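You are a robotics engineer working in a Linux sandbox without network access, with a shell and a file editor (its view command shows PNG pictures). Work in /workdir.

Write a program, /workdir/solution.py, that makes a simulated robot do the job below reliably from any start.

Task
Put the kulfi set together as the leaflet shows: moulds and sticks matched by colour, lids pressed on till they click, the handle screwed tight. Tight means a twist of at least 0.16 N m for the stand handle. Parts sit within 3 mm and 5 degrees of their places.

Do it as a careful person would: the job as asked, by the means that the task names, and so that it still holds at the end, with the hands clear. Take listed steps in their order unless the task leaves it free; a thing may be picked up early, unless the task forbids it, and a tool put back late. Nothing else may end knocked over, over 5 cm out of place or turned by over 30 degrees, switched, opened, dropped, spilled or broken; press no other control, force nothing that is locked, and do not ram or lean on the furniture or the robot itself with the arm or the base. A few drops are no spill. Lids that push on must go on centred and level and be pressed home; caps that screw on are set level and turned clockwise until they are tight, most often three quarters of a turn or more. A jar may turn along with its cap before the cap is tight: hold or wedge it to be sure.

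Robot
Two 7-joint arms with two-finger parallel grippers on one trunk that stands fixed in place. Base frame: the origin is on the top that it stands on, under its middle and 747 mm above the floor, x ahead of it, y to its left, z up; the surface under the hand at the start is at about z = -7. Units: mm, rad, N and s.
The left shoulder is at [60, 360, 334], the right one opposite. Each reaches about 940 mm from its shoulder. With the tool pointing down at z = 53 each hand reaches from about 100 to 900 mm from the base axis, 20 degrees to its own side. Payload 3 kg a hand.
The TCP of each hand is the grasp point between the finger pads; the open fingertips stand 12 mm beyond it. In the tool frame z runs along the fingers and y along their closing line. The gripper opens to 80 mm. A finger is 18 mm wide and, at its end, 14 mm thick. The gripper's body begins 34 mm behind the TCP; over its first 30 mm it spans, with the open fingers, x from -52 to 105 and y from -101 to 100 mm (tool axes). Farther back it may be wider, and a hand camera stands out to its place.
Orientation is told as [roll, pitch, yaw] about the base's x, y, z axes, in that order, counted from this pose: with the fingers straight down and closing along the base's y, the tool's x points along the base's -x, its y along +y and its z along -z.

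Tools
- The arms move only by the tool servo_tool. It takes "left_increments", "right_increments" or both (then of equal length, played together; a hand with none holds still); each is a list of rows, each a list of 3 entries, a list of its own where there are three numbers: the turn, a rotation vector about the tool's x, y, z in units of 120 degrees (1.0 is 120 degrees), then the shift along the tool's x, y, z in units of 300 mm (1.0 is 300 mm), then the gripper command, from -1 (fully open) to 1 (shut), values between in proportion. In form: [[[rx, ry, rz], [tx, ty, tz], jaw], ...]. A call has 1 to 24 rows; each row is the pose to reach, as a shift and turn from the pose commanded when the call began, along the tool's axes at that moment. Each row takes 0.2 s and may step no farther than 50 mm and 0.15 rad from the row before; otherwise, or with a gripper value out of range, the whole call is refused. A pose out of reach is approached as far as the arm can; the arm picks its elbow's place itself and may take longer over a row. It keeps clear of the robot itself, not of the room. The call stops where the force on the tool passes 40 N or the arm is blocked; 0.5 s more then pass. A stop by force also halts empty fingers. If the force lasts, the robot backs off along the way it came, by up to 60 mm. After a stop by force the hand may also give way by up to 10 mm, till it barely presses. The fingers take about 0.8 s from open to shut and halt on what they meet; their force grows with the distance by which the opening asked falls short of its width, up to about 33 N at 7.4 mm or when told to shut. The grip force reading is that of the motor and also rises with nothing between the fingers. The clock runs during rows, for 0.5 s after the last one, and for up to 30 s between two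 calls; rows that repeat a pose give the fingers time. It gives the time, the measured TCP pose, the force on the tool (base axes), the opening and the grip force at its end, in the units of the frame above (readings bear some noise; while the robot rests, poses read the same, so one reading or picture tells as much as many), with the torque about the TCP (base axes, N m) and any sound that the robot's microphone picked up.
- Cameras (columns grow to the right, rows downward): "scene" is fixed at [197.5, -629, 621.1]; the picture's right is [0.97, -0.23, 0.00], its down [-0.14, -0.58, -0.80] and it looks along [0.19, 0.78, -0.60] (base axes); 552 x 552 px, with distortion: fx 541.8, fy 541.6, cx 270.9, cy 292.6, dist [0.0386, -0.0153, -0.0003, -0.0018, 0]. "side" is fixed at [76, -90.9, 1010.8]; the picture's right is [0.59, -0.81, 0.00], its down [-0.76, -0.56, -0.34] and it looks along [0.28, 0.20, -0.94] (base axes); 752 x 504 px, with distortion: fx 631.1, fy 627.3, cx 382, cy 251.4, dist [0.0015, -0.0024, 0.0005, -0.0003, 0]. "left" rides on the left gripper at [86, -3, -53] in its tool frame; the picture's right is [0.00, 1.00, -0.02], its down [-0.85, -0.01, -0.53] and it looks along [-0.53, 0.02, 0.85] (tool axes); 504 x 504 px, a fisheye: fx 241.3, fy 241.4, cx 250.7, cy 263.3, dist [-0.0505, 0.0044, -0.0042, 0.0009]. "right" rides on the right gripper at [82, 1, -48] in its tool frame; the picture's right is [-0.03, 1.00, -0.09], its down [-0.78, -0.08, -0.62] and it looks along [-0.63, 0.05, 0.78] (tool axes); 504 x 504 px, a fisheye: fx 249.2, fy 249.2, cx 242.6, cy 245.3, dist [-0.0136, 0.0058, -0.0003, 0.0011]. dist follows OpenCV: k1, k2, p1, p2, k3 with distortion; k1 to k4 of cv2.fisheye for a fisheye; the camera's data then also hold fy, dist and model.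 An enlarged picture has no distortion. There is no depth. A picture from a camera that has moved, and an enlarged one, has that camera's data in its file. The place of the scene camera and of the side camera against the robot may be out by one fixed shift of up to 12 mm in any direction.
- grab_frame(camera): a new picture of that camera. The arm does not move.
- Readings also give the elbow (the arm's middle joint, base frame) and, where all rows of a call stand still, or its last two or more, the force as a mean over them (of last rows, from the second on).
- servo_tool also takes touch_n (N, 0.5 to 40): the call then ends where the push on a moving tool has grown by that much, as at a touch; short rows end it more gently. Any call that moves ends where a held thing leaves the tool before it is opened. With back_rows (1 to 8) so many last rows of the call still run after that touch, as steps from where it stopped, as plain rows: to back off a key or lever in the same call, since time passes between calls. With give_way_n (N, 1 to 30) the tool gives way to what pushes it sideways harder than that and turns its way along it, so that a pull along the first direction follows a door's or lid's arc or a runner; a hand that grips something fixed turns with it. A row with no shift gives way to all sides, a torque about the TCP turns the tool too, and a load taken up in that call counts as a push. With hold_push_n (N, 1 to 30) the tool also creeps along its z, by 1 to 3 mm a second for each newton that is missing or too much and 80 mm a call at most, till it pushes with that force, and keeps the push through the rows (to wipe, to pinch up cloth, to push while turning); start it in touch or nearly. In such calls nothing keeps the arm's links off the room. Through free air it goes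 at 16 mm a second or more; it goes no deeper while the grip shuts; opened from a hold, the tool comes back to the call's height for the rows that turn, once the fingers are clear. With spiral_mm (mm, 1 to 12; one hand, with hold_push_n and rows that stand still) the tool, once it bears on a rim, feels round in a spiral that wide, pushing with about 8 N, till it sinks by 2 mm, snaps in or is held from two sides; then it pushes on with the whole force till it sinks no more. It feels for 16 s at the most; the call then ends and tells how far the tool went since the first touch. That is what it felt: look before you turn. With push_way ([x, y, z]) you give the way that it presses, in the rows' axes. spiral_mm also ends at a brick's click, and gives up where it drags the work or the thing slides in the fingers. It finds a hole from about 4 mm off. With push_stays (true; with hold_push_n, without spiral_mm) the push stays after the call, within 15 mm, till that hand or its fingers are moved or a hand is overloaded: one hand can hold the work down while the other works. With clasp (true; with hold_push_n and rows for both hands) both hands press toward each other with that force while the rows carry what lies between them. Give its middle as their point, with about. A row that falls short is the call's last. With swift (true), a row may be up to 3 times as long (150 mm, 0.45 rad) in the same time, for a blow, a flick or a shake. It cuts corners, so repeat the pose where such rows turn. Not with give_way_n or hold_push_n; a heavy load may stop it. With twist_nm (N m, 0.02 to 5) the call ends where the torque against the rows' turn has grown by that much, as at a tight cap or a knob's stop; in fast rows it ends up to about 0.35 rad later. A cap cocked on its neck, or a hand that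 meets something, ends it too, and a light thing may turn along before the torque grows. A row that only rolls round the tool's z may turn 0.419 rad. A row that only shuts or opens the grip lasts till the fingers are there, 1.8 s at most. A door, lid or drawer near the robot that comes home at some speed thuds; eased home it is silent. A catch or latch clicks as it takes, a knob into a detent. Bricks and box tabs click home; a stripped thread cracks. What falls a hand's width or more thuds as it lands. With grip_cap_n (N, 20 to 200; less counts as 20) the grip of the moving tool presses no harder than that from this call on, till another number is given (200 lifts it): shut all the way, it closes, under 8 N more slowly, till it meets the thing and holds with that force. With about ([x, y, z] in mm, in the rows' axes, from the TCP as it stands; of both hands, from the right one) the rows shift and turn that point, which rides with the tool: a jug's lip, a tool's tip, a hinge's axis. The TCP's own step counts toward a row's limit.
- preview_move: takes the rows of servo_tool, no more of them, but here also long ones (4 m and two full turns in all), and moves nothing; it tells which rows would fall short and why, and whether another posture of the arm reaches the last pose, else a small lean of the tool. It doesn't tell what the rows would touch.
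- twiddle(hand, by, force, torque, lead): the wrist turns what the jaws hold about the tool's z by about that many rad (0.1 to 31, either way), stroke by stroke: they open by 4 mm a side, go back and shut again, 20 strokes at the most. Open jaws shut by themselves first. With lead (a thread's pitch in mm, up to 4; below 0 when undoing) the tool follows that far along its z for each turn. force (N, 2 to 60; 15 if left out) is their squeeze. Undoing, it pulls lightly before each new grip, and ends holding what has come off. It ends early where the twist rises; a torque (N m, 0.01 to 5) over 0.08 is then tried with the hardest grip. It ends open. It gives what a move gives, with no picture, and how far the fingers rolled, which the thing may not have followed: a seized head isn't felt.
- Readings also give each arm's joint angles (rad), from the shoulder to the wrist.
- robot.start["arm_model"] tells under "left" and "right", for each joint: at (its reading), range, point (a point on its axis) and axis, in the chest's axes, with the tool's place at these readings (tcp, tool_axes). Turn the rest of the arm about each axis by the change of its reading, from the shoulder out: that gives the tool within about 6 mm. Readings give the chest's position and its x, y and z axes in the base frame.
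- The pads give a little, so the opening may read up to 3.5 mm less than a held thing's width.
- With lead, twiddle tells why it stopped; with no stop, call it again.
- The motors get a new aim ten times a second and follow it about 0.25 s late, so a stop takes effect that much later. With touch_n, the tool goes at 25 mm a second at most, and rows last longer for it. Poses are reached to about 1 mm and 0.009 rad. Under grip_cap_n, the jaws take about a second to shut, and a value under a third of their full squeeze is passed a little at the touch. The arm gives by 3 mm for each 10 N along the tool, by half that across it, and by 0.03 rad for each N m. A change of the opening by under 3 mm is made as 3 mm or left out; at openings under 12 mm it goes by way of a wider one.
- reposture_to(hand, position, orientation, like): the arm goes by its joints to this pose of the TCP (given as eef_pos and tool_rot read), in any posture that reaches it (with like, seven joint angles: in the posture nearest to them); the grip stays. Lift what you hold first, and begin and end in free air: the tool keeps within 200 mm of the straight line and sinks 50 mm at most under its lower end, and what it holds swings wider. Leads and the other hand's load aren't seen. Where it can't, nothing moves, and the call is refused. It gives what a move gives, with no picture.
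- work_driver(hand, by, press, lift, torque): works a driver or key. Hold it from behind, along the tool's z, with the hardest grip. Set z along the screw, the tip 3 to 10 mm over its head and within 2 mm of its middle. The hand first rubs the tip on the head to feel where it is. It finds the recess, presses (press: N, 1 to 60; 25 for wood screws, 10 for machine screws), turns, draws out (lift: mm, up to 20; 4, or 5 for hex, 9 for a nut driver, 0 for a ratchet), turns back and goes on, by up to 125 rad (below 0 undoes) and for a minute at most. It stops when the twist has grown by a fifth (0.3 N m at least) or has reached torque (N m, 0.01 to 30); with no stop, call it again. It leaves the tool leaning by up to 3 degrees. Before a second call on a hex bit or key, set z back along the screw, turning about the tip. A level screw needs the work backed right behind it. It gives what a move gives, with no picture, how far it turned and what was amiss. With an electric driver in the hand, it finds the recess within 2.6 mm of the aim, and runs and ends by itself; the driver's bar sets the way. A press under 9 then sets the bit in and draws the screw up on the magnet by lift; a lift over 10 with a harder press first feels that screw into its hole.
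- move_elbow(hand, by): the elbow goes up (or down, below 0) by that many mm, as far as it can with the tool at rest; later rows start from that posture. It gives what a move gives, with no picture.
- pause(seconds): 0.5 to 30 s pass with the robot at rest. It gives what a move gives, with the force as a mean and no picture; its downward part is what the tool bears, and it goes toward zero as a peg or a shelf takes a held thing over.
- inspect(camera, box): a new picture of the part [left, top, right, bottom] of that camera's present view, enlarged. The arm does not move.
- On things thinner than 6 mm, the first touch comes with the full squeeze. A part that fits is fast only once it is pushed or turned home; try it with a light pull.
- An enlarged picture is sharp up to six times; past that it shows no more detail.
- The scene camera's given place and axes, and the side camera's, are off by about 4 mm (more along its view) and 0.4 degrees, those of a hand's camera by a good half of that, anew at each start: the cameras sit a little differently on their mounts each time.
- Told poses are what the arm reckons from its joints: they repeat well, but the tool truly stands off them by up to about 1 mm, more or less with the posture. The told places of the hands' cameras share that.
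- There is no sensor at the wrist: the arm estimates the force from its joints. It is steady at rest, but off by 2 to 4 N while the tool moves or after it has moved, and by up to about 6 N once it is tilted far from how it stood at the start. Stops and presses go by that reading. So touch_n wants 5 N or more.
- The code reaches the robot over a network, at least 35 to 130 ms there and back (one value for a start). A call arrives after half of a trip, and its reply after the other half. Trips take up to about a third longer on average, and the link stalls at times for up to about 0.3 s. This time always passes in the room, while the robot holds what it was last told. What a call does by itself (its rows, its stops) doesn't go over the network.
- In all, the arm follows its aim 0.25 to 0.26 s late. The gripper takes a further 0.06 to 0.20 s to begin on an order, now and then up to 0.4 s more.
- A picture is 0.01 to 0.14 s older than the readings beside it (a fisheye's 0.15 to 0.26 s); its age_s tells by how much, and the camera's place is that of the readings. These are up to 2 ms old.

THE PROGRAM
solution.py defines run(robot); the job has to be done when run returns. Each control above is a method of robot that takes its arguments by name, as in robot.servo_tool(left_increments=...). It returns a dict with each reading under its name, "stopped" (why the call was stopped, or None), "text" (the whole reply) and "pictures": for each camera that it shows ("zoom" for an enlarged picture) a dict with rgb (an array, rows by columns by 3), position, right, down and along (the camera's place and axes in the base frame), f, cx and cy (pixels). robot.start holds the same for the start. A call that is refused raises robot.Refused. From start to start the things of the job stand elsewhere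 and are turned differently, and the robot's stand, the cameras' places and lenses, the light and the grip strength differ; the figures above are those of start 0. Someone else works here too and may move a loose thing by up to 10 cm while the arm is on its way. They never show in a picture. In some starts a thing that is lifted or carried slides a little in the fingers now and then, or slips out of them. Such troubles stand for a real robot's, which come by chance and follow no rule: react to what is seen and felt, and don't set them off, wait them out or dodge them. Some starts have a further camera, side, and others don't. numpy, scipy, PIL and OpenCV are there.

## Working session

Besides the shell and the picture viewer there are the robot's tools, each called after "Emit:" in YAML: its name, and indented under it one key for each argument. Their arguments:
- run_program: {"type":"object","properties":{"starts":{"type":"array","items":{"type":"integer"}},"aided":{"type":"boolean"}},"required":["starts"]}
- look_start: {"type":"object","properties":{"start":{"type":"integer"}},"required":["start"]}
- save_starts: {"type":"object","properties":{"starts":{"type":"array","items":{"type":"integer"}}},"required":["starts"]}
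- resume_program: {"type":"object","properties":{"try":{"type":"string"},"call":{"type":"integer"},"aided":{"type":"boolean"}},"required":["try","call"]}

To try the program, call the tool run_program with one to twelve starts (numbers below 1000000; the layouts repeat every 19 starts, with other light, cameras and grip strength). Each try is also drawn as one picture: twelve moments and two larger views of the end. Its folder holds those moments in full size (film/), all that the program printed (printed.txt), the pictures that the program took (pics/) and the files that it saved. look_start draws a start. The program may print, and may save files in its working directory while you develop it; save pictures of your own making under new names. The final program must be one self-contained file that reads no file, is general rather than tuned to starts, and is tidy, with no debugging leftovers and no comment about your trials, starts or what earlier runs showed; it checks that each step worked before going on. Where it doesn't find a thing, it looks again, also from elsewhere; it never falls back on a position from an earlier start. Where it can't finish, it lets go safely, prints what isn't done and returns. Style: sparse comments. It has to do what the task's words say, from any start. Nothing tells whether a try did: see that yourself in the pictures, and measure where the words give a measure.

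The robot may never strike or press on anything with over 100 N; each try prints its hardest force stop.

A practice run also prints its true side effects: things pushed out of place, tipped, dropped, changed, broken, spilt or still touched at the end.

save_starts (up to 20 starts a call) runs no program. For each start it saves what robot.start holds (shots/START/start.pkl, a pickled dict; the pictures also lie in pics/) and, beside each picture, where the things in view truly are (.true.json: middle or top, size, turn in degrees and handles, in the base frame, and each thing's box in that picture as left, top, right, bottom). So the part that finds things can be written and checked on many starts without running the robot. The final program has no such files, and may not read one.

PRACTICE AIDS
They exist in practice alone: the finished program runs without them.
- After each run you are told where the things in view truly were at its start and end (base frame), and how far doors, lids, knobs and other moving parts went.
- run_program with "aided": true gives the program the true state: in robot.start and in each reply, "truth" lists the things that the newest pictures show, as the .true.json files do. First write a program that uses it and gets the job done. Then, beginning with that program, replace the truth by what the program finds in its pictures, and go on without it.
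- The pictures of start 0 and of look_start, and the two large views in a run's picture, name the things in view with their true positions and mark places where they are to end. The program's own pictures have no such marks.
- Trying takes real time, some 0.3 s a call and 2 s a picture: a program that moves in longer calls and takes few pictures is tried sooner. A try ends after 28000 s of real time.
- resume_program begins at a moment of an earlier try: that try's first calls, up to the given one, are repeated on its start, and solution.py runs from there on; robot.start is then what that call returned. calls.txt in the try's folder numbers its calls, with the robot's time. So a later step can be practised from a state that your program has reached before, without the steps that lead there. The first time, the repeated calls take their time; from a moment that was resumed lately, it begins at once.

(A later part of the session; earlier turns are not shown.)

```bash
cd /workdir && cat dev/a_geom.py dev/c_arm.py
```

```text
"""Assembles the kulfi set in the leaflet's order: handle, moulds, lids, sticks.

The hand cameras find the parts by colour and refine them by fitting their outlines.
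Lengths are in mm. Part sizes are those of a stand 178 mm wide; the set's scale is measured.
"""
import copy
from collections import Counter, namedtuple
from contextlib import suppress
from functools import lru_cache
from itertools import product
from operator import itemgetter

import cv2
import numpy as np
from scipy.optimize import least_squares
from scipy.spatial.transform import Rotation

X, Y, UP = np.eye(3)
TOOL_DOWN = np.diag([-1.0, 1.0, -1.0])
RING_COLOURS = ("pink", "yellow", "green")
ORDER = ("handle", "mould", "lid", "stick")
HOSTS = {"lid": "mould", "stick": "lid"}

# Outer profiles as (radius, height), and further circles that show on a part.
PROFILES = {
    "handle": [(10.5, 0), (10.6, 14.9), (6.7, 22.0), (6.7, 61.2), (16.4, 70.7), (16.6, 87.8), (14.3, 91.8)],
    "mould": [(13.5, 0), (21.25, 81.65), (20.55, 82.2)],
    "lid": [(24.05, 0), (24.05, 10.45), (22.85, 11.65), (7.2, 11.9), (7.2, 16.9), (6.7, 17.4)],
    "stick": [(1.5, 0), (2.9, 2.7), (2.9, 75.3), (7.7, 75.35), (7.7, 78.3), (6.0, 80.3), (6.6, 109), (4.8, 114)],
    "socket": [(7.0, 0), (7.0, 33)],
    "post": [(7.8, 0), (7.8, 71.5), (3.8, 71.55), (3.8, 84)],
    "plate": [(89, 0), (89, 50.5)],
    "unknown": [(900, 0), (900, 135)],
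}
CIRCLES = {"mould": [(19.7, 82.2), (11.8, 0)], "lid": [(4.95, 17.4), (3.45, 15.9), (21.9, 0)]}
MOULD_FLOOR, LID_HOLE = (10.6, 1.5), (3.9, 10.0)
BORES = {"lid": 4.95}
RING_PITCH, RING_OUTER, RING_INNER, PLATE_HEIGHT = 61.5, 25.3, 18.5, 50.5
# Height of a part's foot above the table when it is home, and when it starts to go in.
SEAT_HEIGHT = {"handle": 71.5, "mould": 6.5, "lid": 80.6, "stick": 23.0}
ENTRY_HEIGHT = {"handle": 84.0, "mould": 50.5, "lid": 89.3, "stick": 98.0}
TRAY_FLOOR, TRAY_RIM = 4.0, 14.0
THREAD_LEAD, TIGHT_TORQUE = 1.25, 0.28
FINGERTIP, PAD_MIDDLE, PAD_HALF_WIDTH, PAD_GIVE = 12.0, 3.3, 9.0, 1.8
GRIPPER_IN_PICTURE = np.s_[470:495, 200:300]


class Trouble(Exception):
    """A step did not work; the scene has to be looked at again."""


def unit(v):
    return v / np.maximum(np.linalg.norm(v, axis=-1, keepdims=True), 1e-9)


def turn(vector):
    return Rotation.from_rotvec(vector).as_matrix()


def rotvec(matrix):
    return Rotation.from_matrix(matrix).as_rotvec()


def swing(a, b):
    """Rotation vector of the shortest turn from direction a to direction b."""
    normal = np.cross(a, b)
    sine = np.linalg.norm(normal)
    return (normal / sine if sine > 1e-6 else Y) * np.arctan2(sine, a @ b)


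def heading(angle):
    return np.stack([np.cos(angle), np.sin(angle), np.zeros_like(angle)], axis=-1)


def eased(count):
    share = np.linspace(0, 1, count + 1)[1:]
    return share ** 2 * (3 - 2 * share)


def tool_axes(yaw, pitch=0.0):
    return turn(UP * yaw) @ turn(Y * pitch) @ TOOL_DOWN


def circle(centre, axis, radius, count):
    """Points on a circle and the tangents there."""
    out = heading(np.linspace(0, 2 * np.pi, count, endpoint=False)) @ turn(swing(UP, axis)).T
    return centre + radius * out, np.cross(axis, out)


def box_points(low, high, spacing):
    """Points on the faces of a box."""
    counts = np.ceil((high - low) / spacing).astype(int) + 1
    points = np.stack(np.meshgrid(*map(np.linspace, low, high, counts)), axis=-1).reshape(-1, 3)
    return points[((points == low) | (points == high)).any(1)]


class Body:
    """A solid of revolution that stands on `foot` along `axis`."""

    def __init__(self, kind, colour, scale, foot, axis=UP):
        self.kind, self.colour, self.scale = kind, colour, scale
        self.foot, self.axis = np.array(foot, float), np.array(axis, float)
        self.radii, self.levels = scale * np.array(PROFILES[kind], float).T
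        self.radius, self.height = self.radii.max(), self.levels[-1]

    def __str__(self):
        return f"{self.colour} {self.kind}"

    @property
    def centre(self):
        return self.foot + self.axis * self.height / 2

    @property
    def top(self):
        return self.foot + self.axis * self.height

    @property
    def upright(self):
        return self.axis[2] > 0.99

    @property
    def tilt(self):
        return np.linalg.norm(swing(UP, self.axis))

    def at(self, foot, axis=UP):
        return Body(self.kind, self.colour, self.scale, foot, axis)

    def laid(self, ground, bearing):
        """The part lying on its side with its middle over `ground`."""
        slope = (self.radius - self.radii[0]) / max(self.levels[self.radii.argmax()], 1)
        along = heading(bearing)
        return self.at(ground + self.radii[0] * UP - along * self.height / 2, unit(along + slope * UP))

    def resembles(self, other):
        return (self.kind == other.kind and np.linalg.norm(self.centre - other.centre) < 9
                and self.axis @ other.axis > 0.94)

    def moved(self, shift, spin, pivot):
        rotation = turn(spin)
        return self.at(pivot + shift + rotation @ (self.foot - pivot), rotation @ self.axis)

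    def contains(self, points, grow):
        offset = points - self.foot
        level = offset @ self.axis
        radius = np.sqrt(np.maximum((offset ** 2).sum(-1) - level ** 2, 0))
        return ((level > -grow) & (level < self.height + grow)
                & (radius < np.interp(level, self.levels, self.radii) + grow)
                & (radius >= self.scale * BORES.get(self.kind, 0)))

    def overlaps(self, other):
        return other.contains(np.linspace(self.hull(), self.centre, 5), -2.5).any()

    def hull(self):
        around = circle(0, self.axis, self.radii[:, None, None], 12)[0]
        return (self.foot + self.levels[:, None, None] * self.axis + around).reshape(-1, 3)

    def solids(self):
        return [self]

    def outline(self, eye):
        """Points, tangents and colour names along the edges that may show from `eye`."""
        rings = list(zip(self.radii, self.levels)) + list(self.scale * np.array(CIRCLES.get(self.kind, [])))
        curves = [circle(self.foot + self.axis * z, self.axis, r, int(np.clip(3 * r, 12, 56))) for r, z in rings]
        eye_level = (eye - self.foot) @ self.axis
        if self.kind == "mould" and eye_level > self.height:
            radius, level = self.scale * np.array(MOULD_FLOOR)
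            points, tangents = circle(self.foot + self.axis * level, self.axis, radius, 48)
            mouth = points + (eye - points) * (self.height - level) / (eye_level - level)
            seen = np.linalg.norm(mouth - self.top, axis=1) < 0.88 * self.radius
            curves.append((points[seen], tangents[seen]))
        if self.kind == "lid" and eye_level < -0.55 * np.linalg.norm(eye - self.foot):
            radius, level = self.scale * np.array(LID_HOLE)
            curves.append(circle(self.foot + self.axis * level, self.axis, radius, 64))
        across = eye - self.foot - eye_level * self.axis
        front = unit(across)
        side = np.cross(self.axis, front)
        for r0, z0, r1, z1 in zip(self.radii, self.levels, self.radii[1:], self.levels[1:]):
            cosine = (r0 + (r1 - r0) / (z1 - z0) * (eye_level - z0)) / max(np.linalg.norm(across), 1e-6)
            if z1 - z0 < 3 or abs(cosine) > 0.98:
                continue
            share = np.linspace(0, 1, int((z1 - z0) / 2.5) + 3)[1:-1, None]
            for sign in (-1, 1):
                out = cosine * front + sign * np.sqrt(1 - cosine ** 2) * side
                line = (r1 - r0) * out + (z1 - z0) * self.axis
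                points = self.foot + r0 * out + z0 * self.axis + share * line
                curves.append((points, np.tile(unit(line), (len(points), 1))))
        points, tangents = map(np.vstack, zip(*curves))
        return points, tangents, np.full(len(points), self.colour)


class Stand:
    """The stand with the parts that are home in it, kept as (kind, ring)."""

    def __init__(self, foot, yaw, scale, colours):
        self.foot, self.axes = np.array(foot, float), turn(UP * yaw)
        self.scale, self.colours = scale, colours
        self.radius = scale * PROFILES["plate"][0][0]
        self.fitted = set()

    @property
    def centre(self):
        return self.point(None, PLATE_HEIGHT)

    @property
    def yaw(self):
        return np.arctan2(self.axes[1, 0], self.axes[0, 0])

    def point(self, ring, height):
        offset = 0 if ring is None else RING_PITCH * heading(ring * np.pi / 3)
        return self.foot + self.scale * self.axes @ (offset + height * UP)

    def ring_centres(self):
        return np.array([self.point(ring, PLATE_HEIGHT) for ring in range(6)])

    def seat(self, kind, ring):
        """The part as it is to sit."""
        colour = {"handle": "blue", "lid": "white"}.get(kind) or self.colours[ring]
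        return Body(kind, colour, self.scale, self.point(ring, SEAT_HEIGHT[kind]))

    def ring_at(self, part):
        if part.kind != "handle":
            return int(np.linalg.norm(self.ring_centres() - part.foot, axis=1).argmin())

    def vacant(self, kind):
        return [ring for ring in ([None] if kind == "handle" else range(6)) if (kind, ring) not in self.fitted]

    def ready(self, kind):
        """The vacant places that can take such a part now."""
        return [ring for ring in self.vacant(kind) if kind not in HOSTS or (HOSTS[kind], ring) in self.fitted]

    def moved(self, shift, spin, pivot):
        new = copy.copy(self)
        new.foot, new.axes = pivot + shift + turn(spin) @ (self.foot - pivot), turn(spin) @ self.axes
        return new

    def hull(self):
        return circle(self.centre, UP, self.scale * (RING_PITCH + RING_OUTER), 24)[0]

    def solids(self):
        frame = [Body(kind, "steel", self.scale, self.foot, self.axes[:, 2]) for kind in ("plate", "post")]
        return frame + [self.seat(kind, ring) for kind, ring in sorted(self.fitted)]

    def outline(self, eye):
        count = 32
        curves = [circle(centre, self.axes[:, 2], self.scale * radius, count)
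                  for centre in self.ring_centres() for radius in (RING_OUTER, RING_INNER)]
        rings = (*map(np.vstack, zip(*curves)), np.repeat(self.colours, 2 * count))
        lids = [body.outline(eye) for body in self.solids() if body.kind == "lid"]
        return tuple(map(np.concatenate, zip(rings, *lids)))


def hand_boxes(opening):
    """Lower and upper corners of boxes round the pads, fingers and gripper body, in the tool frame."""
    half = opening / 2
    finger = [((-9, half, -7), (9, half + 15, 12)),
              ((-10, half + 9, -12), (10, half + 17, -7)),
              ((-10, half + 9, -20), (10, half + 21, -12)),
              ((-11, half + 10, -34), (11, half + 26, -20))]
    boxes = []
    for (x0, y0, z0), (x1, y1, z1) in finger:
        boxes += [((x0, y0, z0), (x1, y1, z1)), ((x0, -y1, z0), (x1, -y0, z1))]
    boxes += [((-21, -102, -56), (21, 102, -34)), ((-27, -104, -80), (27, 104, -56)),
              ((-32, -104, -126), (32, 104, -80)), ((-52, -16, -82), (-27, 16, -43))]
    return np.array(boxes, float)


class Chain:
    """An arm's joints. It tells which poses the arm reaches with its elbow up."""

    def __init__(self, model, chest):
        self.home = np.array(model["at"])
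        self.low, self.high = np.array(model["range"]).T
        self.points, self.lines = np.array(model["point"]) + chest, unit(np.array(model["axis"]))
        self.tcp, self.tool = np.array(model["tcp"]) + chest, np.array(model["tool_axes"]).T
        self.shoulder = self.points[0]
        self.neutral = np.array([0, 0.1, 0, 2.2, 0, 0.9, (self.low[6] + self.high[6]) / 2])

    def forward(self, joints):
        """Tool places and axes, and the joints' points and lines, for rows of joint angles."""
        rotation, shift = np.tile(np.eye(3), (len(joints), 1, 1)), np.zeros((len(joints), 3))
        points, lines = [], []
        for point, line, angles in zip(self.points, self.lines, (joints - self.home).T):
            points.append(rotation @ point + shift)
            lines.append(rotation @ line)
            rotation = rotation @ turn(np.outer(angles, line))
            shift = points[-1] - rotation @ point
        return rotation @ self.tcp + shift, rotation @ self.tool, np.stack(points, 1), np.stack(lines, 1)

    def inverse(self, places, axes):
        """Joint angles for the poses, and the ease of each: below 0 is out of reach, 1 is far from all limits."""
        centring = np.array([0, 0, 40, 0, 10, 0])
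        aim = places - 200 * axes[:, :, 2] - self.shoulder
        joints = np.tile(self.neutral, (len(places), 1))
        joints[:, 0] = self.lines[0, 2] * np.arctan2(aim[:, 1], aim[:, 0])
        for _ in range(14):
            place, tool, points, lines = self.forward(joints)
            miss = np.c_[places - place, 200 * (axes - tool)[:, :, 2]]
            slopes = np.dstack([np.cross(lines, place[:, None] - points),
                                200 * np.cross(lines, tool[:, None, :, 2])])[:, :6]
            pull = slopes @ miss[..., None] - (centring * joints[:, :6])[..., None]
            step = np.linalg.solve(slopes @ slopes.swapaxes(1, 2) + np.diag(centring + 5), pull)[..., 0]
            joints[:, :6] += step / np.maximum(np.abs(step).max(1, keepdims=True) / 0.4, 1)
        rest = tool.swapaxes(1, 2) @ axes
        joints[:, 6] += np.arctan2(rest[:, 1, 0], rest[:, 0, 0]) * np.sign(self.lines[6] @ self.tool[:, 2])
        wrist = np.linalg.norm(points[:, 5] - self.shoulder, axis=1)
        spare = np.minimum(joints - self.low, self.high - joints)
        ease = np.min([(wrist - 224) / 40, (680 - wrist) / 50, (joints[:, 5] + 0.2) / 0.3, (joints[:, 1] + 0.95) / 0.2,
                       (0.7 - np.abs(joints[:, 2])) / 0.3, (1.4 - np.abs(joints[:, 4])) / 0.5,
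                       (spare[:, [0, 1, 6]].min(1) - 0.3) / 0.4], axis=0)
        return joints, np.where(np.linalg.norm(miss, axis=1) < 1, np.minimum(ease, 1), -1)

    def wrist_points(self, joints):
        """The middles of balls that hold the wrist's housings and the forearm's end."""
        _, _, points, lines = self.forward(joints)
        offsets = self.lines[0, 2] * np.array([[0, 0], [0, 70], [-80, 65], [-170, 20]])
        return points[:, 5:6] + offsets @ lines[:, 4:6]


def picture_pose(picture):
    axes = np.c_[picture["right"], picture["down"], picture["along"]]
    return np.array(picture["position"], float), turn(rotvec(axes))


class Arm:
    """One arm with its gripper and camera. `place` and `axes` follow the pose that is commanded."""

    def __init__(self, robot, side):
        self.robot, self.side = robot, side
        self.chain = Chain(robot.start["arm_model"][side], np.array(robot.start["chest position"]))
        self.outward = np.sign(self.chain.shoulder[1])
        self.read(robot.start)
        self.place, self.axes = self.measured
        self.opening = 80.0
        self.held = self.grip = self.other = None
        self.rest_place = self.chain.shoulder + 480 * X
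        self.clicked = False
        self.lens = robot.start["pictures"][side]
        position, axes = picture_pose(self.lens)
        self.eye, self.eye_axes = self.axes.T @ (position - self.place), self.axes.T @ axes
        self.eye_error, self.greys = np.zeros(6), []

    def read(self, reply):
        self.reply = reply
        self.measured = (np.array(reply[self.side + "_eef_pos"], float),
                         Rotation.from_euler("xyz", reply[self.side + "_tool_rot"]).as_matrix() @ TOOL_DOWN)
        self.width, self.joints = reply[self.side + "_width"], np.array(reply[self.side + "_joint angles"])

    def call(self, control, **arguments):
        try:
            self.read(getattr(self.robot, control)(**arguments))
        except self.robot.Refused as refusal:
            raise Trouble(f"{control} was refused: {refusal}") from refusal
        self.clicked |= "snap" in self.reply["text"]
        if self.held and self.width < self.grip.width / 2:
            lost, self.held = self.held, None
            self.place, self.axes = self.measured
            raise Trouble(f"the {lost} slipped out of the fingers")

    @lru_cache(maxsize=None)
    def surface(self, opening):
        """Points on the fingers and on the rest of the hand, in the tool frame."""
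        boxes = hand_boxes(opening)
        fingers = [box_points(low, high, 6) for low, high in boxes[:8]]
        rest = [box_points(low, high, 11) for low, high in boxes[8:]]
        housing = self.eye - 12 * self.eye_axes[:, 2]
        rest.append(housing + box_points(np.full(3, -14.0), np.full(3, 14.0), 7) @ self.eye_axes.T)
        rest += [box_points(point - 7, point + 7, 14) for point in np.linspace([30, 0, -92], housing, 7)]
        rest += [circle(-UP * back, UP, 50, 20)[0] for back in range(130, 261, 26)]
        return np.vstack(fingers), np.vstack(rest)

    def reach(self, places, axes):
        """Joint angles and ease for the poses, with the other arm at its rest place."""
        joints, ease = self.chain.inverse(places, axes)
        other = np.linspace(self.other.chain.shoulder, self.other.rest_place, 3)
        for point, least in ((-207 * UP, [190, 190, 275]), (self.eye, [155, 120, 165]),
                             (100 * Y - 80 * UP, [140, 110, 160]), (-100 * Y - 80 * UP, [140, 110, 160])):
            away = np.linalg.norm(((places + axes @ point)[:, None] - other)[..., :2], axis=2)
            ease = np.minimum(ease, (away - least).min(1) / 30)
        return joints, ease

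    def carried(self, pose=None):
        """The held part in the base frame."""
        place, axes = pose or (self.place, self.axes)
        return self.held.at(place + axes @ self.held.foot, axes @ self.held.axis)

    def attach(self, part, pose):
        place, axes = pose
        self.held = part.at(axes.T @ (part.foot - place), axes.T @ part.axis)

    def send(self, poses, **options):
        """Plays one call's rows. Tells whether it was stopped."""
        rows = [[(rotvec(self.axes.T @ axes) / np.radians(120)).tolist(),
                 (self.axes.T @ (place - self.place) / 300).tolist(), 1 - float(self.opening) / 40]
                for place, axes in poses]
        self.call("servo_tool", **{self.side + "_increments": rows}, **options)
        stopped = bool(self.reply["stopped"])
        self.place, self.axes = self.measured if stopped else poses[-1]
        return stopped

    def line(self, place, axes, step=40.0):
        spin = rotvec(axes @ self.axes.T)
        count = int(1.5 * max(np.linalg.norm(place - self.place) / step, np.linalg.norm(spin) / 0.14)) + 1
        return [(self.place + share * (place - self.place), turn(share * spin) @ self.axes) for share in eased(count)]

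    def follow(self, poses):
        """Moves through free air and checks that the hand arrived. If not, it backs away along its path."""
        path = [(self.place, self.axes)] + poses
        for first in range(0, len(poses), 22):
            self.send(poses[first:first + 22])
            why = self.reply["stopped"]
            shift, spin = self.measured[0] - self.place, rotvec(self.measured[1] @ self.axes.T)
            if why or np.linalg.norm(shift) > 8 or np.linalg.norm(spin) > 0.06:
                self.place, self.axes = self.measured
                gaps = [np.linalg.norm(place - self.place) + 100 * np.linalg.norm(axes - self.axes) for place, axes in path]
                back = max([row for row in range(np.argmin(gaps)) if gaps[row] > 60], default=0)
                self.send(self.line(*path[back])[:22])
                raise Trouble(f"the {self.side} arm did not get there ({why or 'out of reach'})")
            self.place, self.axes = self.place + 0.4 * shift, turn(0.3 * spin) @ self.axes

    def move(self, place, axes=None, step=40.0):
        self.follow(self.line(place, self.axes if axes is None else axes, step))

    def feel(self, place, force=8.0, gentle=0.0):
        """Goes straight to `place`, slowly over the last `gentle` mm. Tells whether a touch ended the move.

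        The force is only an estimate, so an earlier touch has to be felt twice.
        """
        for _ in range(2):
            start, axes = self.place, self.axes
            length, way = np.linalg.norm(place - start), unit(place - start)
            quick = max(length - gentle, 0)
            marks = np.r_[np.linspace(0, quick, int(np.ceil(quick / 45)) + 1)[1:],
                          np.linspace(quick, length, min(int((length - quick) / 1.3), 15) + 2)[1:]]
            if not self.send([(start + mark * way, axes) for mark in marks], touch_n=force):
                return False
            self.place, self.axes = start + way * (way @ (self.measured[0] - start)), axes
            if np.linalg.norm(place - self.place) < gentle + 1:
                break
        return True

    def sink(self, place):
        """Goes down to a place in free air, if it is above it. Tells whether the way was clear."""
        if self.place[2] > place[2] + 1:
            self.feel(place)
        return self.place[2] < place[2] + 9

    def twist(self):
        """How far the first and third joints have crept round against each other."""
        return min(abs(self.joints[2]), abs(self.joints[2] - self.joints[0]) / 2)

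    def untwist(self):
        """Takes up the same pose with the elbow up."""
        joints = self.chain.inverse(self.place[None], self.axes[None])[0][0]
        self.call("reposture_to", hand=self.side, position=self.place.tolist(), like=joints.tolist(),
                  orientation=Rotation.from_matrix(self.axes @ TOOL_DOWN).as_euler("xyz").tolist())
        self.place, self.axes = self.measured

    def twiddle(self, angle, torque):
        self.call("twiddle", hand=self.side, by=angle, force=20, torque=torque, lead=THREAD_LEAD * np.sign(angle))
        (self.place, self.axes), self.opening = self.measured, self.width

    def set_jaws(self, opening):
        self.opening = opening
        self.send([(self.place, self.axes)] * 2)

    def view(self, picture):
        position, axes = picture_pose(picture)
        tool = axes @ self.eye_axes.T
        return View(picture, position + axes @ self.eye_error[:3], axes @ turn(self.eye_error[3:]),
                    (position - tool @ self.eye, tool), self.width, np.median(self.greys, axis=0))

    def settle(self):
        self.call("pause", seconds=0.6)

    def look(self):
        """The camera's whole view, once the arm is still."""
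        self.settle()
        self.lens = self.robot.grab_frame(camera=self.side)["pictures"][self.side]
        self.greys.append(unit(np.median(self.lens["rgb"][GRIPPER_IN_PICTURE].reshape(-1, 3), axis=0) + 1))
        return self.view(self.lens)

    def zoom(self, thing, margin=7):
        """An enlarged view of the thing."""
        place, axes = self.measured
        camera = Camera(self.lens, place + axes @ self.eye, axes @ self.eye_axes)
        pixels = camera.project(thing.hull()[:, None] + margin * np.vstack([np.eye(3), -np.eye(3)])).reshape(-1, 2)
        half = np.clip(np.ptp(pixels, axis=0).max() / 2, 36, 200)
        middle = np.clip((pixels.min(0) + pixels.max(0)) / 2, half, camera.size - half - 1)
        box = [int(v) for v in np.r_[middle - half, middle + half]]
        return self.view(self.robot.inspect(camera=self.side, box=box)["pictures"]["zoom"])
```

```bash
cd /workdir && cat dev/e_job.py | head -380
```

```text
class Bench:
    """What is known of the table, and the ways to get about on it and to look at it."""

    def __init__(self, robot):
        self.arms = left, right = Arm(robot, "left"), Arm(robot, "right")
        left.other, right.other = right, left
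        self.parked = set()
        self.stand = self.background = None
        self.middle, self.far = np.array([300.0, 0.0, 0.0]), 445.0
        self.loose, self.unsure, self.mistakes, self.sockets, self.views = [], [], [], [], []
        self.ledges = np.zeros(Relief.SHAPE, bool)
        self.secured, self.failures = set(), []

    def bodies(self):
        if not self.views:
            return [Body("unknown", None, 1, self.middle)]
        return self.stand.solids() + self.loose + self.sockets

    def relief(self, without=()):
        return Relief(self.middle, self.far, self.ledges, [body for body in self.bodies() if body not in without])

    def travel(self, arm, place, axes):
        """Takes the hand up and over everything, to the pose or to the lowest safe place above it."""
        relief = self.relief()
        points = np.vstack(arm.surface(80) + ((arm.held.hull(),) if arm.held else ()))
        ceiling = self.middle[2] + relief.CEILING
        place = place + UP * np.clip(relief.headroom(place + points @ axes.T), 0, ceiling - place[2])
        change = arm.chain.inverse(place[None], axes[None])[0][0] - arm.joints
        joints = arm.joints + np.outer(np.linspace(0, 1, 41), change)
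        places, turns = arm.chain.forward(joints)[:2]
        safe = places[:, 2] + np.maximum(relief.headroom(places[:, None] + points @ turns.swapaxes(1, 2)),
                                         30 - relief.wrist_room(arm.chain.wrist_points(joints)))
        pace = max(np.linalg.norm(np.diff(places, axis=0), axis=1).max() / 36,
                   np.linalg.norm(rotvec(turns[1:] @ turns[:-1].swapaxes(1, 2)), axis=1).max() / 0.13)
        first, last = np.clip([arm.place[2], place[2]], safe.max(), ceiling)
        shares = eased(int(1.5 * (40 * pace + abs(last - first) / 100)) + 2)
        places, turns = arm.chain.forward(arm.joints + np.outer(shares, change))[:2]
        places[:, 2] = first + shares * (last - first)
        self.parked.discard(arm)
        arm.follow(arm.line(np.r_[arm.place[:2], first], arm.axes, 30))
        arm.follow(list(zip(places, turns)))
        arm.move(place, axes, 30)

    def park(self, arm):
        if arm not in self.parked:
            self.travel(arm, arm.rest_place, TOOL_DOWN)
            self.parked.add(arm)

    def bring(self, arm, place, axes):
        self.park(arm.other)
        if arm.twist() > (0.9 if arm.held else 0.6):
            self.travel(arm, np.array([460, 250 * arm.outward, 320.0]), TOOL_DOWN)
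            arm.untwist()
        self.travel(arm, np.array(place, float), axes)

    def overview(self, arm):
        if not arm.held and arm.opening < 80:
            arm.set_jaws(80)
        view = arm.look()
        view.mask_hand([arm.carried(view.tool)] if arm.held else [])
        return view

    def bounds(self):
        return (110, self.middle[0] + 300), (self.middle[1] - 600, self.middle[1] + 600)

    def spot_stand(self, views):
        """Finds the stand in these pictures. Tells whether it did."""
        moves = freedom([3, 3, 0 if self.stand else 10], [0, 0, 0.04])
        fits = [fit_outline([view], guess, moves) for view in views
                for guess in (search_stand(view, self.bounds(), self.stand), self.stand) if guess]
        fits = [fit for fit in fits if fit[1] > 0.6 and sorted(fit[0].colours) == sorted(2 * RING_COLOURS)]
        if fits:
            best = max(fits, key=lambda fit: fit[1])[0]
            steps = np.rint(rotvec((self.stand or best).axes @ best.axes.T)[2] * 3 / np.pi) + np.arange(-1, 2)
            turned = [best.moved(0, UP * step * np.pi / 3, best.foot) for step in steps]
            self.stand = max(turned, key=lambda stand: colour_match(views, stand))
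        return bool(fits)

    def find_stand(self):
        self.stand = None
        for ahead, aside in ((420, 200), (480, 300), (380, 140)):
            views = []
            for arm in sorted(self.arms, key=lambda arm: arm.outward * arm.place[1]):
                self.travel(arm, np.array([ahead, arm.outward * aside, 280.0]), tool_axes(0, 0.35))
                views.append(self.overview(arm))
            if self.spot_stand(views):
                return
        raise Trouble("the stand is nowhere to be seen")

    def mark_out(self):
        """Lays the work area and the arms' rest places round the stand."""
        self.middle, self.far = self.stand.foot, self.stand.foot[0] + 145
        for arm, least in zip(self.arms, (350, 470)):
            x, y, _ = arm.chain.shoulder
            aside = arm.outward * max(arm.outward * self.middle[1] + 470, least)
            arm.rest_place = np.array([x + np.sqrt(420 ** 2 - min((aside - y) ** 2, 1.2e5)), aside, 300])

    def vantage_poses(self, arm, point, count):
        """Tool poses from which the camera sees the point in ways as different as can be."""
        yaw, pitch, distance = (v.ravel() for v in np.meshgrid(np.radians(np.arange(0, 360, 15)),
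                                                               [-0.15, 0.2, 0.45], [200, 300]))
        axes = np.array([tool_axes(*angles) for angles in zip(yaw, pitch)])
        places = point - distance[:, None] * (axes @ arm.eye_axes[:, 2]) - axes @ arm.eye
        points = places[:, None] + np.vstack(arm.surface(80)) @ axes.swapaxes(1, 2)
        relief = self.relief()
        places[:, 2] += np.maximum(relief.headroom(points), 0)
        joints, ease = arm.reach(places, axes)
        rows = np.flatnonzero((ease > 0.3) & relief.admits(points) & (points[..., 0].max(1) < relief.far + 100))
        if len(rows) < count:
            return []
        traits = np.c_[axes.reshape(-1, 9), 3 * pitch, distance / 80][rows]
        chosen = [0]
        while len(chosen) < count:
            chosen.append(np.linalg.norm(traits[:, None] - traits[chosen], axis=2).min(1).argmax())
        return [(places[row], axes[row]) for row in sorted(rows[chosen], key=lambda row: joints[row, 6])]

    def calibrate(self):
        """Measures the stand's place and size, and the errors of the hand cameras' given places."""
        sightings = []
        for arm in self.arms:
            for pose in self.vantage_poses(arm, self.stand.centre, 6):
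                with suppress(Trouble):
                    self.bring(arm, *pose)
                rough, _ = fit_outline([arm.look()], self.stand, freedom([6, 6, 8], [0, 0, 0.03]))
                view = arm.zoom(rough)
                stand, quality = fit_outline([view], rough, freedom([2, 2, 3], [0.02] * 3))
                if quality > 0.6:
                    self.stand = rough
                    sightings.append((self.arms.index(arm), view, stand.ring_centres()))
            if sum(camera == self.arms.index(arm) for camera, _, _ in sightings) < 4:
                raise Trouble("the stand's rings can't be made out")
        self.stand, errors, misfit = adjust(self.stand, sightings)
        if misfit > 6:
            raise Trouble("the pictures of the stand don't agree")
        self.middle = np.r_[self.middle[:2], self.stand.foot[2]]
        for arm, error in zip(self.arms, errors):
            arm.eye_error = error

    def wanted(self):
        """How many parts of each kind and colour have to lie about."""
        counts = Counter((kind, self.stand.seat(kind, ring).colour) for kind in ORDER for ring in self.stand.vacant(kind))
        return counts - Counter((arm.held.kind, arm.held.colour) for arm in self.arms if arm.held)

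    def survey(self):
        """Looks over the whole table and finds the stand and the loose parts."""
        views, sure = [], [part for part in self.loose if part not in self.unsure]
        for ahead, offsets in ((70, (390, 240, 90)), (170, (430, 300, 160, 30))):
            for arm in sorted(self.arms, key=lambda arm: arm in self.parked):
                for offset in offsets[::-1] if arm not in self.parked else offsets:
                    place = [max(self.middle[0], 310) + ahead, self.middle[1] + arm.outward * offset, 260]
                    self.bring(arm, place, tool_axes(0, 0.35))
                    views.append(self.overview(arm))
            if self.spot_stand(views) and self.spot_parts(views, sure):
                break
        if self.views is not views:
            raise Trouble("the stand is nowhere to be seen")

    def spot_parts(self, views, sure):
        """Tells whether all parts show. Those that have moved or could not be taken need a closer look."""
        wanted = self.wanted()
        standing, self.unsure = find_parts(views, wanted, self.stand, self.bounds(), self.mistakes, self.background)
        self.loose = standing + self.unsure
        for part in standing:
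            missed = any(np.linalg.norm((failed.place - part.foot)[:2]) < 15 for _, failed in self.failures)
            if missed or (self.background and not any(map(part.resembles, sure))):
                self.unsure.append(part)
            else:
                self.note_socket(part)
        if not self.views:
            self.far = max(self.far, leaflet_foot(views, self.stand) - 5)
        self.views = views
        self.ledges = find_ledges(views, self.bodies(), zip(Relief.CORNER, Relief.CORNER + Relief.SHAPE), self.middle[2])
        if not self.background and len(standing) == sum(wanted.values()):
            self.background = [view.without(self.bodies()) for view in views]
        return len(self.loose) == sum(wanted.values())

    def note_socket(self, part):
        """A stick that stands on the tray does so in a socket."""
        if part.kind == "stick" and part.upright and part.foot[2] < self.middle[2] + 12:
            self.sockets = [socket for socket in self.sockets if np.linalg.norm(socket.foot - part.foot) > 20]
            self.sockets.append(Body("socket", None, part.scale, part.foot + 25 * (part.axis - UP)))

    def examine(self, guess):
        """Measures from several sides a part that seems to have fallen."""
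        arm = min(self.arms, key=lambda arm: (not self.vantage_poses(arm, guess.centre, 3), bool(arm.held),
                                              abs(np.linalg.norm(guess.centre - arm.chain.shoulder) - 560)))
        views = []
        for pose in self.vantage_poses(arm, guess.centre, 3):
            with suppress(Trouble):
                self.bring(arm, *pose)
                self.overview(arm)
                views.append(arm.zoom(guess, 25))
                views[-1].mask_hand([arm.carried(views[-1].tool)] if arm.held else [])
        self.loose.remove(guess)
        self.unsure.remove(guess)
        search = PartSearch(guess.at(self.stand.foot), views if len(views) > 1 else self.views, self.bodies())
        options = search.refined([(0.7, guess), (0.7, guess.at(guess.top, -guess.axis))]
                                 + search.tumbled(guess.centre[:2, None] + [-55, 55]))
        score, part = max(options, key=lambda option: option[0] + 0.05 * option[1].upright)
        if score < 0.65:
            self.mistakes.append(guess)
            raise Trouble(f"what looked like the {guess} is something else")
        self.book(part)

    def book(self, part):
        """Enters a part that has been measured as home or as loose."""
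        ring = self.stand.ring_at(part)
        seat = self.stand.seat(part.kind, ring)
        level = min(part.height, self.stand.scale * ENTRY_HEIGHT["stick"] - (seat.foot - self.stand.foot)[2])
        miss = part.foot + level * (part.axis - UP) - seat.foot
        if (np.hypot(*miss[:2]) < 3.2 and abs(miss[2]) < 2.2 and part.colour == seat.colour
                and ring in self.stand.ready(part.kind)
                and (part.kind in ("mould", "stick") or (part.kind, ring) in self.secured)):
            self.stand.fitted.add((part.kind, ring))
        else:
            self.loose.append(part)

    def locate(self, arm, part, error, lean=0.003):
        """Measures a part from close by."""
        view = arm.zoom(part)
        blockers = [body for body in self.bodies() if not body.resembles(part)]
        blockers += [arm.carried(view.tool)] if arm.held else []
        if abs(part.axis[2]) > 0.98:
            lean = lean if part.upright and part.kind != "stick" else max(lean, 0.02)
            moves = freedom([error, error, error / 2], [lean, lean, 0])
        else:
            moves = freedom([error, error, 0.4], [0.01, 0.01, 0.04])
        found, quality = fit_outline([view], part, moves, blockers)
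        if quality < 0.5:
            raise Trouble(f"the {part} is not where it was")
        return found

    def locate_stand(self, arm, view, error):
        blockers = self.loose + ([arm.carried(view.tool)] if arm.held else [])
        stand, quality = fit_outline([view], self.stand, freedom([error, error, 0], [0, 0, error / 60]), blockers)
        if quality < 0.5:
            raise Trouble("the stand is not where it was")
        self.stand = stand

    def locate_held(self, arm):
        """Measures how the part sits in the fingers. Tells whether it has slid in them."""
        squash = np.clip((arm.width + PAD_GIVE) / arm.grip.width, 0.94, 1) if arm.held.kind == "mould" else 1
        view = arm.zoom(arm.carried(arm.measured))
        part, quality = fit_held(view, arm.carried(view.tool), squash, 1)
        if quality < 0.72:
            rough = search_held(arm.zoom(part, 25), arm.carried(view.tool), squash)
            again = fit_held(arm.zoom(rough), rough, squash, 1.5)
            if again[1] > quality + 0.08:
                part, quality = again
        if quality < 0.4 or not between_pads(view, part, squash):
            return False
        arm.attach(part, view.tool)
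        lean = np.arctan2(arm.held.axis[0], -arm.held.axis[2])
        planned = arm.held.at(arm.grip.foot, UP @ tool_axes(0, arm.grip.lean))
        slid = np.linalg.norm((arm.held.top - planned.top)[::2]) > 3 or np.cos(lean - arm.grip.lean) < np.cos(0.07)
        if slid:
            arm.grip = arm.grip._replace(foot=tuple(arm.held.foot * [1, 0, 1]), lean=lean)
        return slid


class Job(Bench):
    """The steps of the assembly."""

    MOST_TROUBLES, MOST_REPEATS, MOST_STEPS = 30, 5, 130
    CRAMPED = 250
    HOVER = {"handle": 25, "mould": 25, "lid": 38, "stick": 14}

    def __init__(self, robot):
        super().__init__(robot)
        self.attempt = []
        self.steps = iter(range(self.MOST_STEPS))

    def planner(self, without=()):
        return Planner(self.arms, self.relief(without), self.failures)

    def free_spots(self, part):
        """Flat places, the roomiest and handiest first, where the part can be set down."""
        _, y, z = self.middle
        grid = ground_grid(((150, self.far), (y - 420, y + 420)), 2, z)
        spots = grid[roughness(self.views, grid, part.radii[0] + 13) < 0.035]
        spots = spots[(spots[:, 0] > 190) & (spots[:, 0] < self.far - 40) & (np.abs(spots[:, 1] - y) < 380)]
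        room = np.min([np.linalg.norm(spots[:, None, :2] - body.hull()[:, :2], axis=2).min(1) - 50 * (not body.upright)
                       for body in self.bodies() if body is not part], axis=0)
        room[np.linalg.norm((spots - self.stand.foot)[:, :2], axis=1) < self.stand.radius] = 0
        merit = np.where(room > part.radius + 8, np.minimum(room, 100), -np.inf)
        for arm in self.arms:
            merit += np.interp(np.linalg.norm((spots - arm.chain.shoulder)[:, :2], axis=1),
                               [180, 340, 680, 800], [-150, 0, 0, -30])
        chosen = []
        while len(chosen) < 16 and np.isfinite(merit).any():
            chosen.append(spots[merit.argmax()] + UP * TRAY_FLOOR / 2)
            apart = np.linalg.norm(spots - chosen[-1], axis=1)
            merit -= np.where(apart < 45, np.inf, np.maximum(200 - apart, 0) / 5)
        return chosen

    def goal_sets(self, planner, part):
        """Ever wider choices of where to bring the part: its seats, places to stand it, places to lay it."""
        seats = (self.stand.seat(part.kind, ring) for ring in self.stand.ready(part.kind))
        goals = {seat: 0.0 for seat in seats if seat.colour == part.colour}
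        yield goals
        spots = feet = self.free_spots(part)
        if part.kind == "stick":
            feet = [socket.foot for socket in self.sockets if not any(map(part.at(socket.foot).resembles, self.loose))]
        goals = planner.extended(goals, [part.at(foot) for foot in feet])
        yield goals
        bearings = [] if part.kind == "lid" else np.radians(np.arange(0, 360, 45))
        yield planner.extended(goals, [part.laid(spot, bearing) for spot in spots[:6] for bearing in bearings])

    def best_transfer(self, planner, parts):
        """The easiest transfer of one of the parts, by way of stopovers where no arm can do it in one go."""
        choices = {part: self.goal_sets(planner, part) for part in parts if planner.pick_ups(part)}
        for good_enough in (7, 18, np.inf):
            best = min((planner.transfer(part, next(goals)) for part, goals in choices.items()),
                       key=COST, default=NO_TRANSFER)
            if best.cost < good_enough:
                break
        return best

    def best_shove(self, planner, part):
        """The shove after which the part is easiest to take, or else nearest to a roomy place."""
        later = self.planner(without=[part])
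        *_, goals = self.goal_sets(later, part)
        spots, best = self.free_spots(part)[:6], NO_TRANSFER
        for shove in sorted(planner.shoves(part), key=COST):
            if shove.cost + 5 > best.cost:
                break
            front = part.centre + unit(shove.stroke) * ((part.hull() - part.centre) @ unit(shove.stroke)).max()
            track = np.linspace(front, front + shove.stroke, int(np.linalg.norm(shove.stroke) / 2))[4:-4] * [1, 1, 0]
            rim = roughness(self.views, track[:, None] + [self.middle[2] * UP] * 3, 1).max() > 0.06
            remoteness = min((np.linalg.norm(shove.part.centre - spot) for spot in spots), default=0)
            cost = shove.cost + 40 * rim + min(later.transfer(shove.part, goals).cost, 30 + remoteness / 5)
            if cost < best.cost:
                best = shove._replace(cost=cost)
        return best

    def best_removal(self, planner, part):
        """The easiest pick-up among the fewest neighbours that have to go for the part to be taken."""
        near = sorted((other for other in self.loose if other is not part and other.kind != "stick"),
                      key=lambda other: np.linalg.norm(other.hull()[:, None] - part.hull(), axis=2).min())
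        for count in range(1, 5):
            if any(plan.cost < 6 for plan in self.planner(without=near[:count]).pick_ups(part)):
                plan = min((plan for other in near[:count] for plan in planner.pick_ups(other)),
                           key=COST, default=NO_TRANSFER)
                return Removal(plan.cost + 22 + 3 * count, *plan[1:])
        return NO_TRANSFER

    def elbow_room(self, places):
        return np.min([np.linalg.norm((places - arm.chain.shoulder)[..., :2], axis=-1) for arm in self.arms], axis=0)

    def stand_shifts(self):
        """Straight ways, each well apart from the others, along which the stand can go to a free place."""
        foot, radius = self.stand.foot, self.stand.radius
        relief = Relief(self.middle, self.far, self.ledges, self.loose + self.sockets)
        free = cv2.circle(1 - self.ledges.astype(np.uint8), np.rint(foot[:2] - relief.CORNER)[::-1].astype(int).tolist(),
                          int(radius + 20), 1, -1)
        free[relief.layer(0, 0).reshape(free.shape) > foot[2]] = 0
        room = cv2.distanceTransform(free, cv2.DIST_L2, 5).ravel()
        shifts = ground_grid([(-130, 131)] * 2, 5, 0).reshape(-1, 3)
        along = room[relief.cells(np.linspace(foot, foot + shifts, 14))]
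        handy = self.elbow_room(foot + shifts)
        merit = np.minimum(handy, 330) / 3 + np.minimum(along[-1] - radius, 30)
        merit[(along.min(0) < min(radius + 3, along[0, 0] - 1)) | (along[-1] < radius + 5) | (handy < self.CRAMPED + 10)
              | (foot[0] + shifts[:, 0] + radius > self.far - 25)] = 0
        chosen = [0 * UP]
        while True:
            merit[np.linalg.norm(shifts - chosen[-1], axis=1) < 40] = 0
            if len(chosen) > 4 or not merit.any():
                return chosen[1:]
            chosen.append(shifts[merit.argmax()])

    def best_relocation(self, planner, parts):
        """The move of the stand after which one of the parts is easiest to bring home."""
        best = NO_TRANSFER
        for shift in self.stand_shifts():
            plan = planner.relocation("post" if self.stand.vacant("handle") else "handle", shift)
            if plan.cost < best.cost:
                later = copy.copy(self)
                later.stand = self.stand.moved(shift, 0 * UP, self.stand.foot)
                cost = plan.cost + 15 + later.best_transfer(later.planner(), parts).cost
                best = min(best, plan._replace(cost=cost), key=COST)
```

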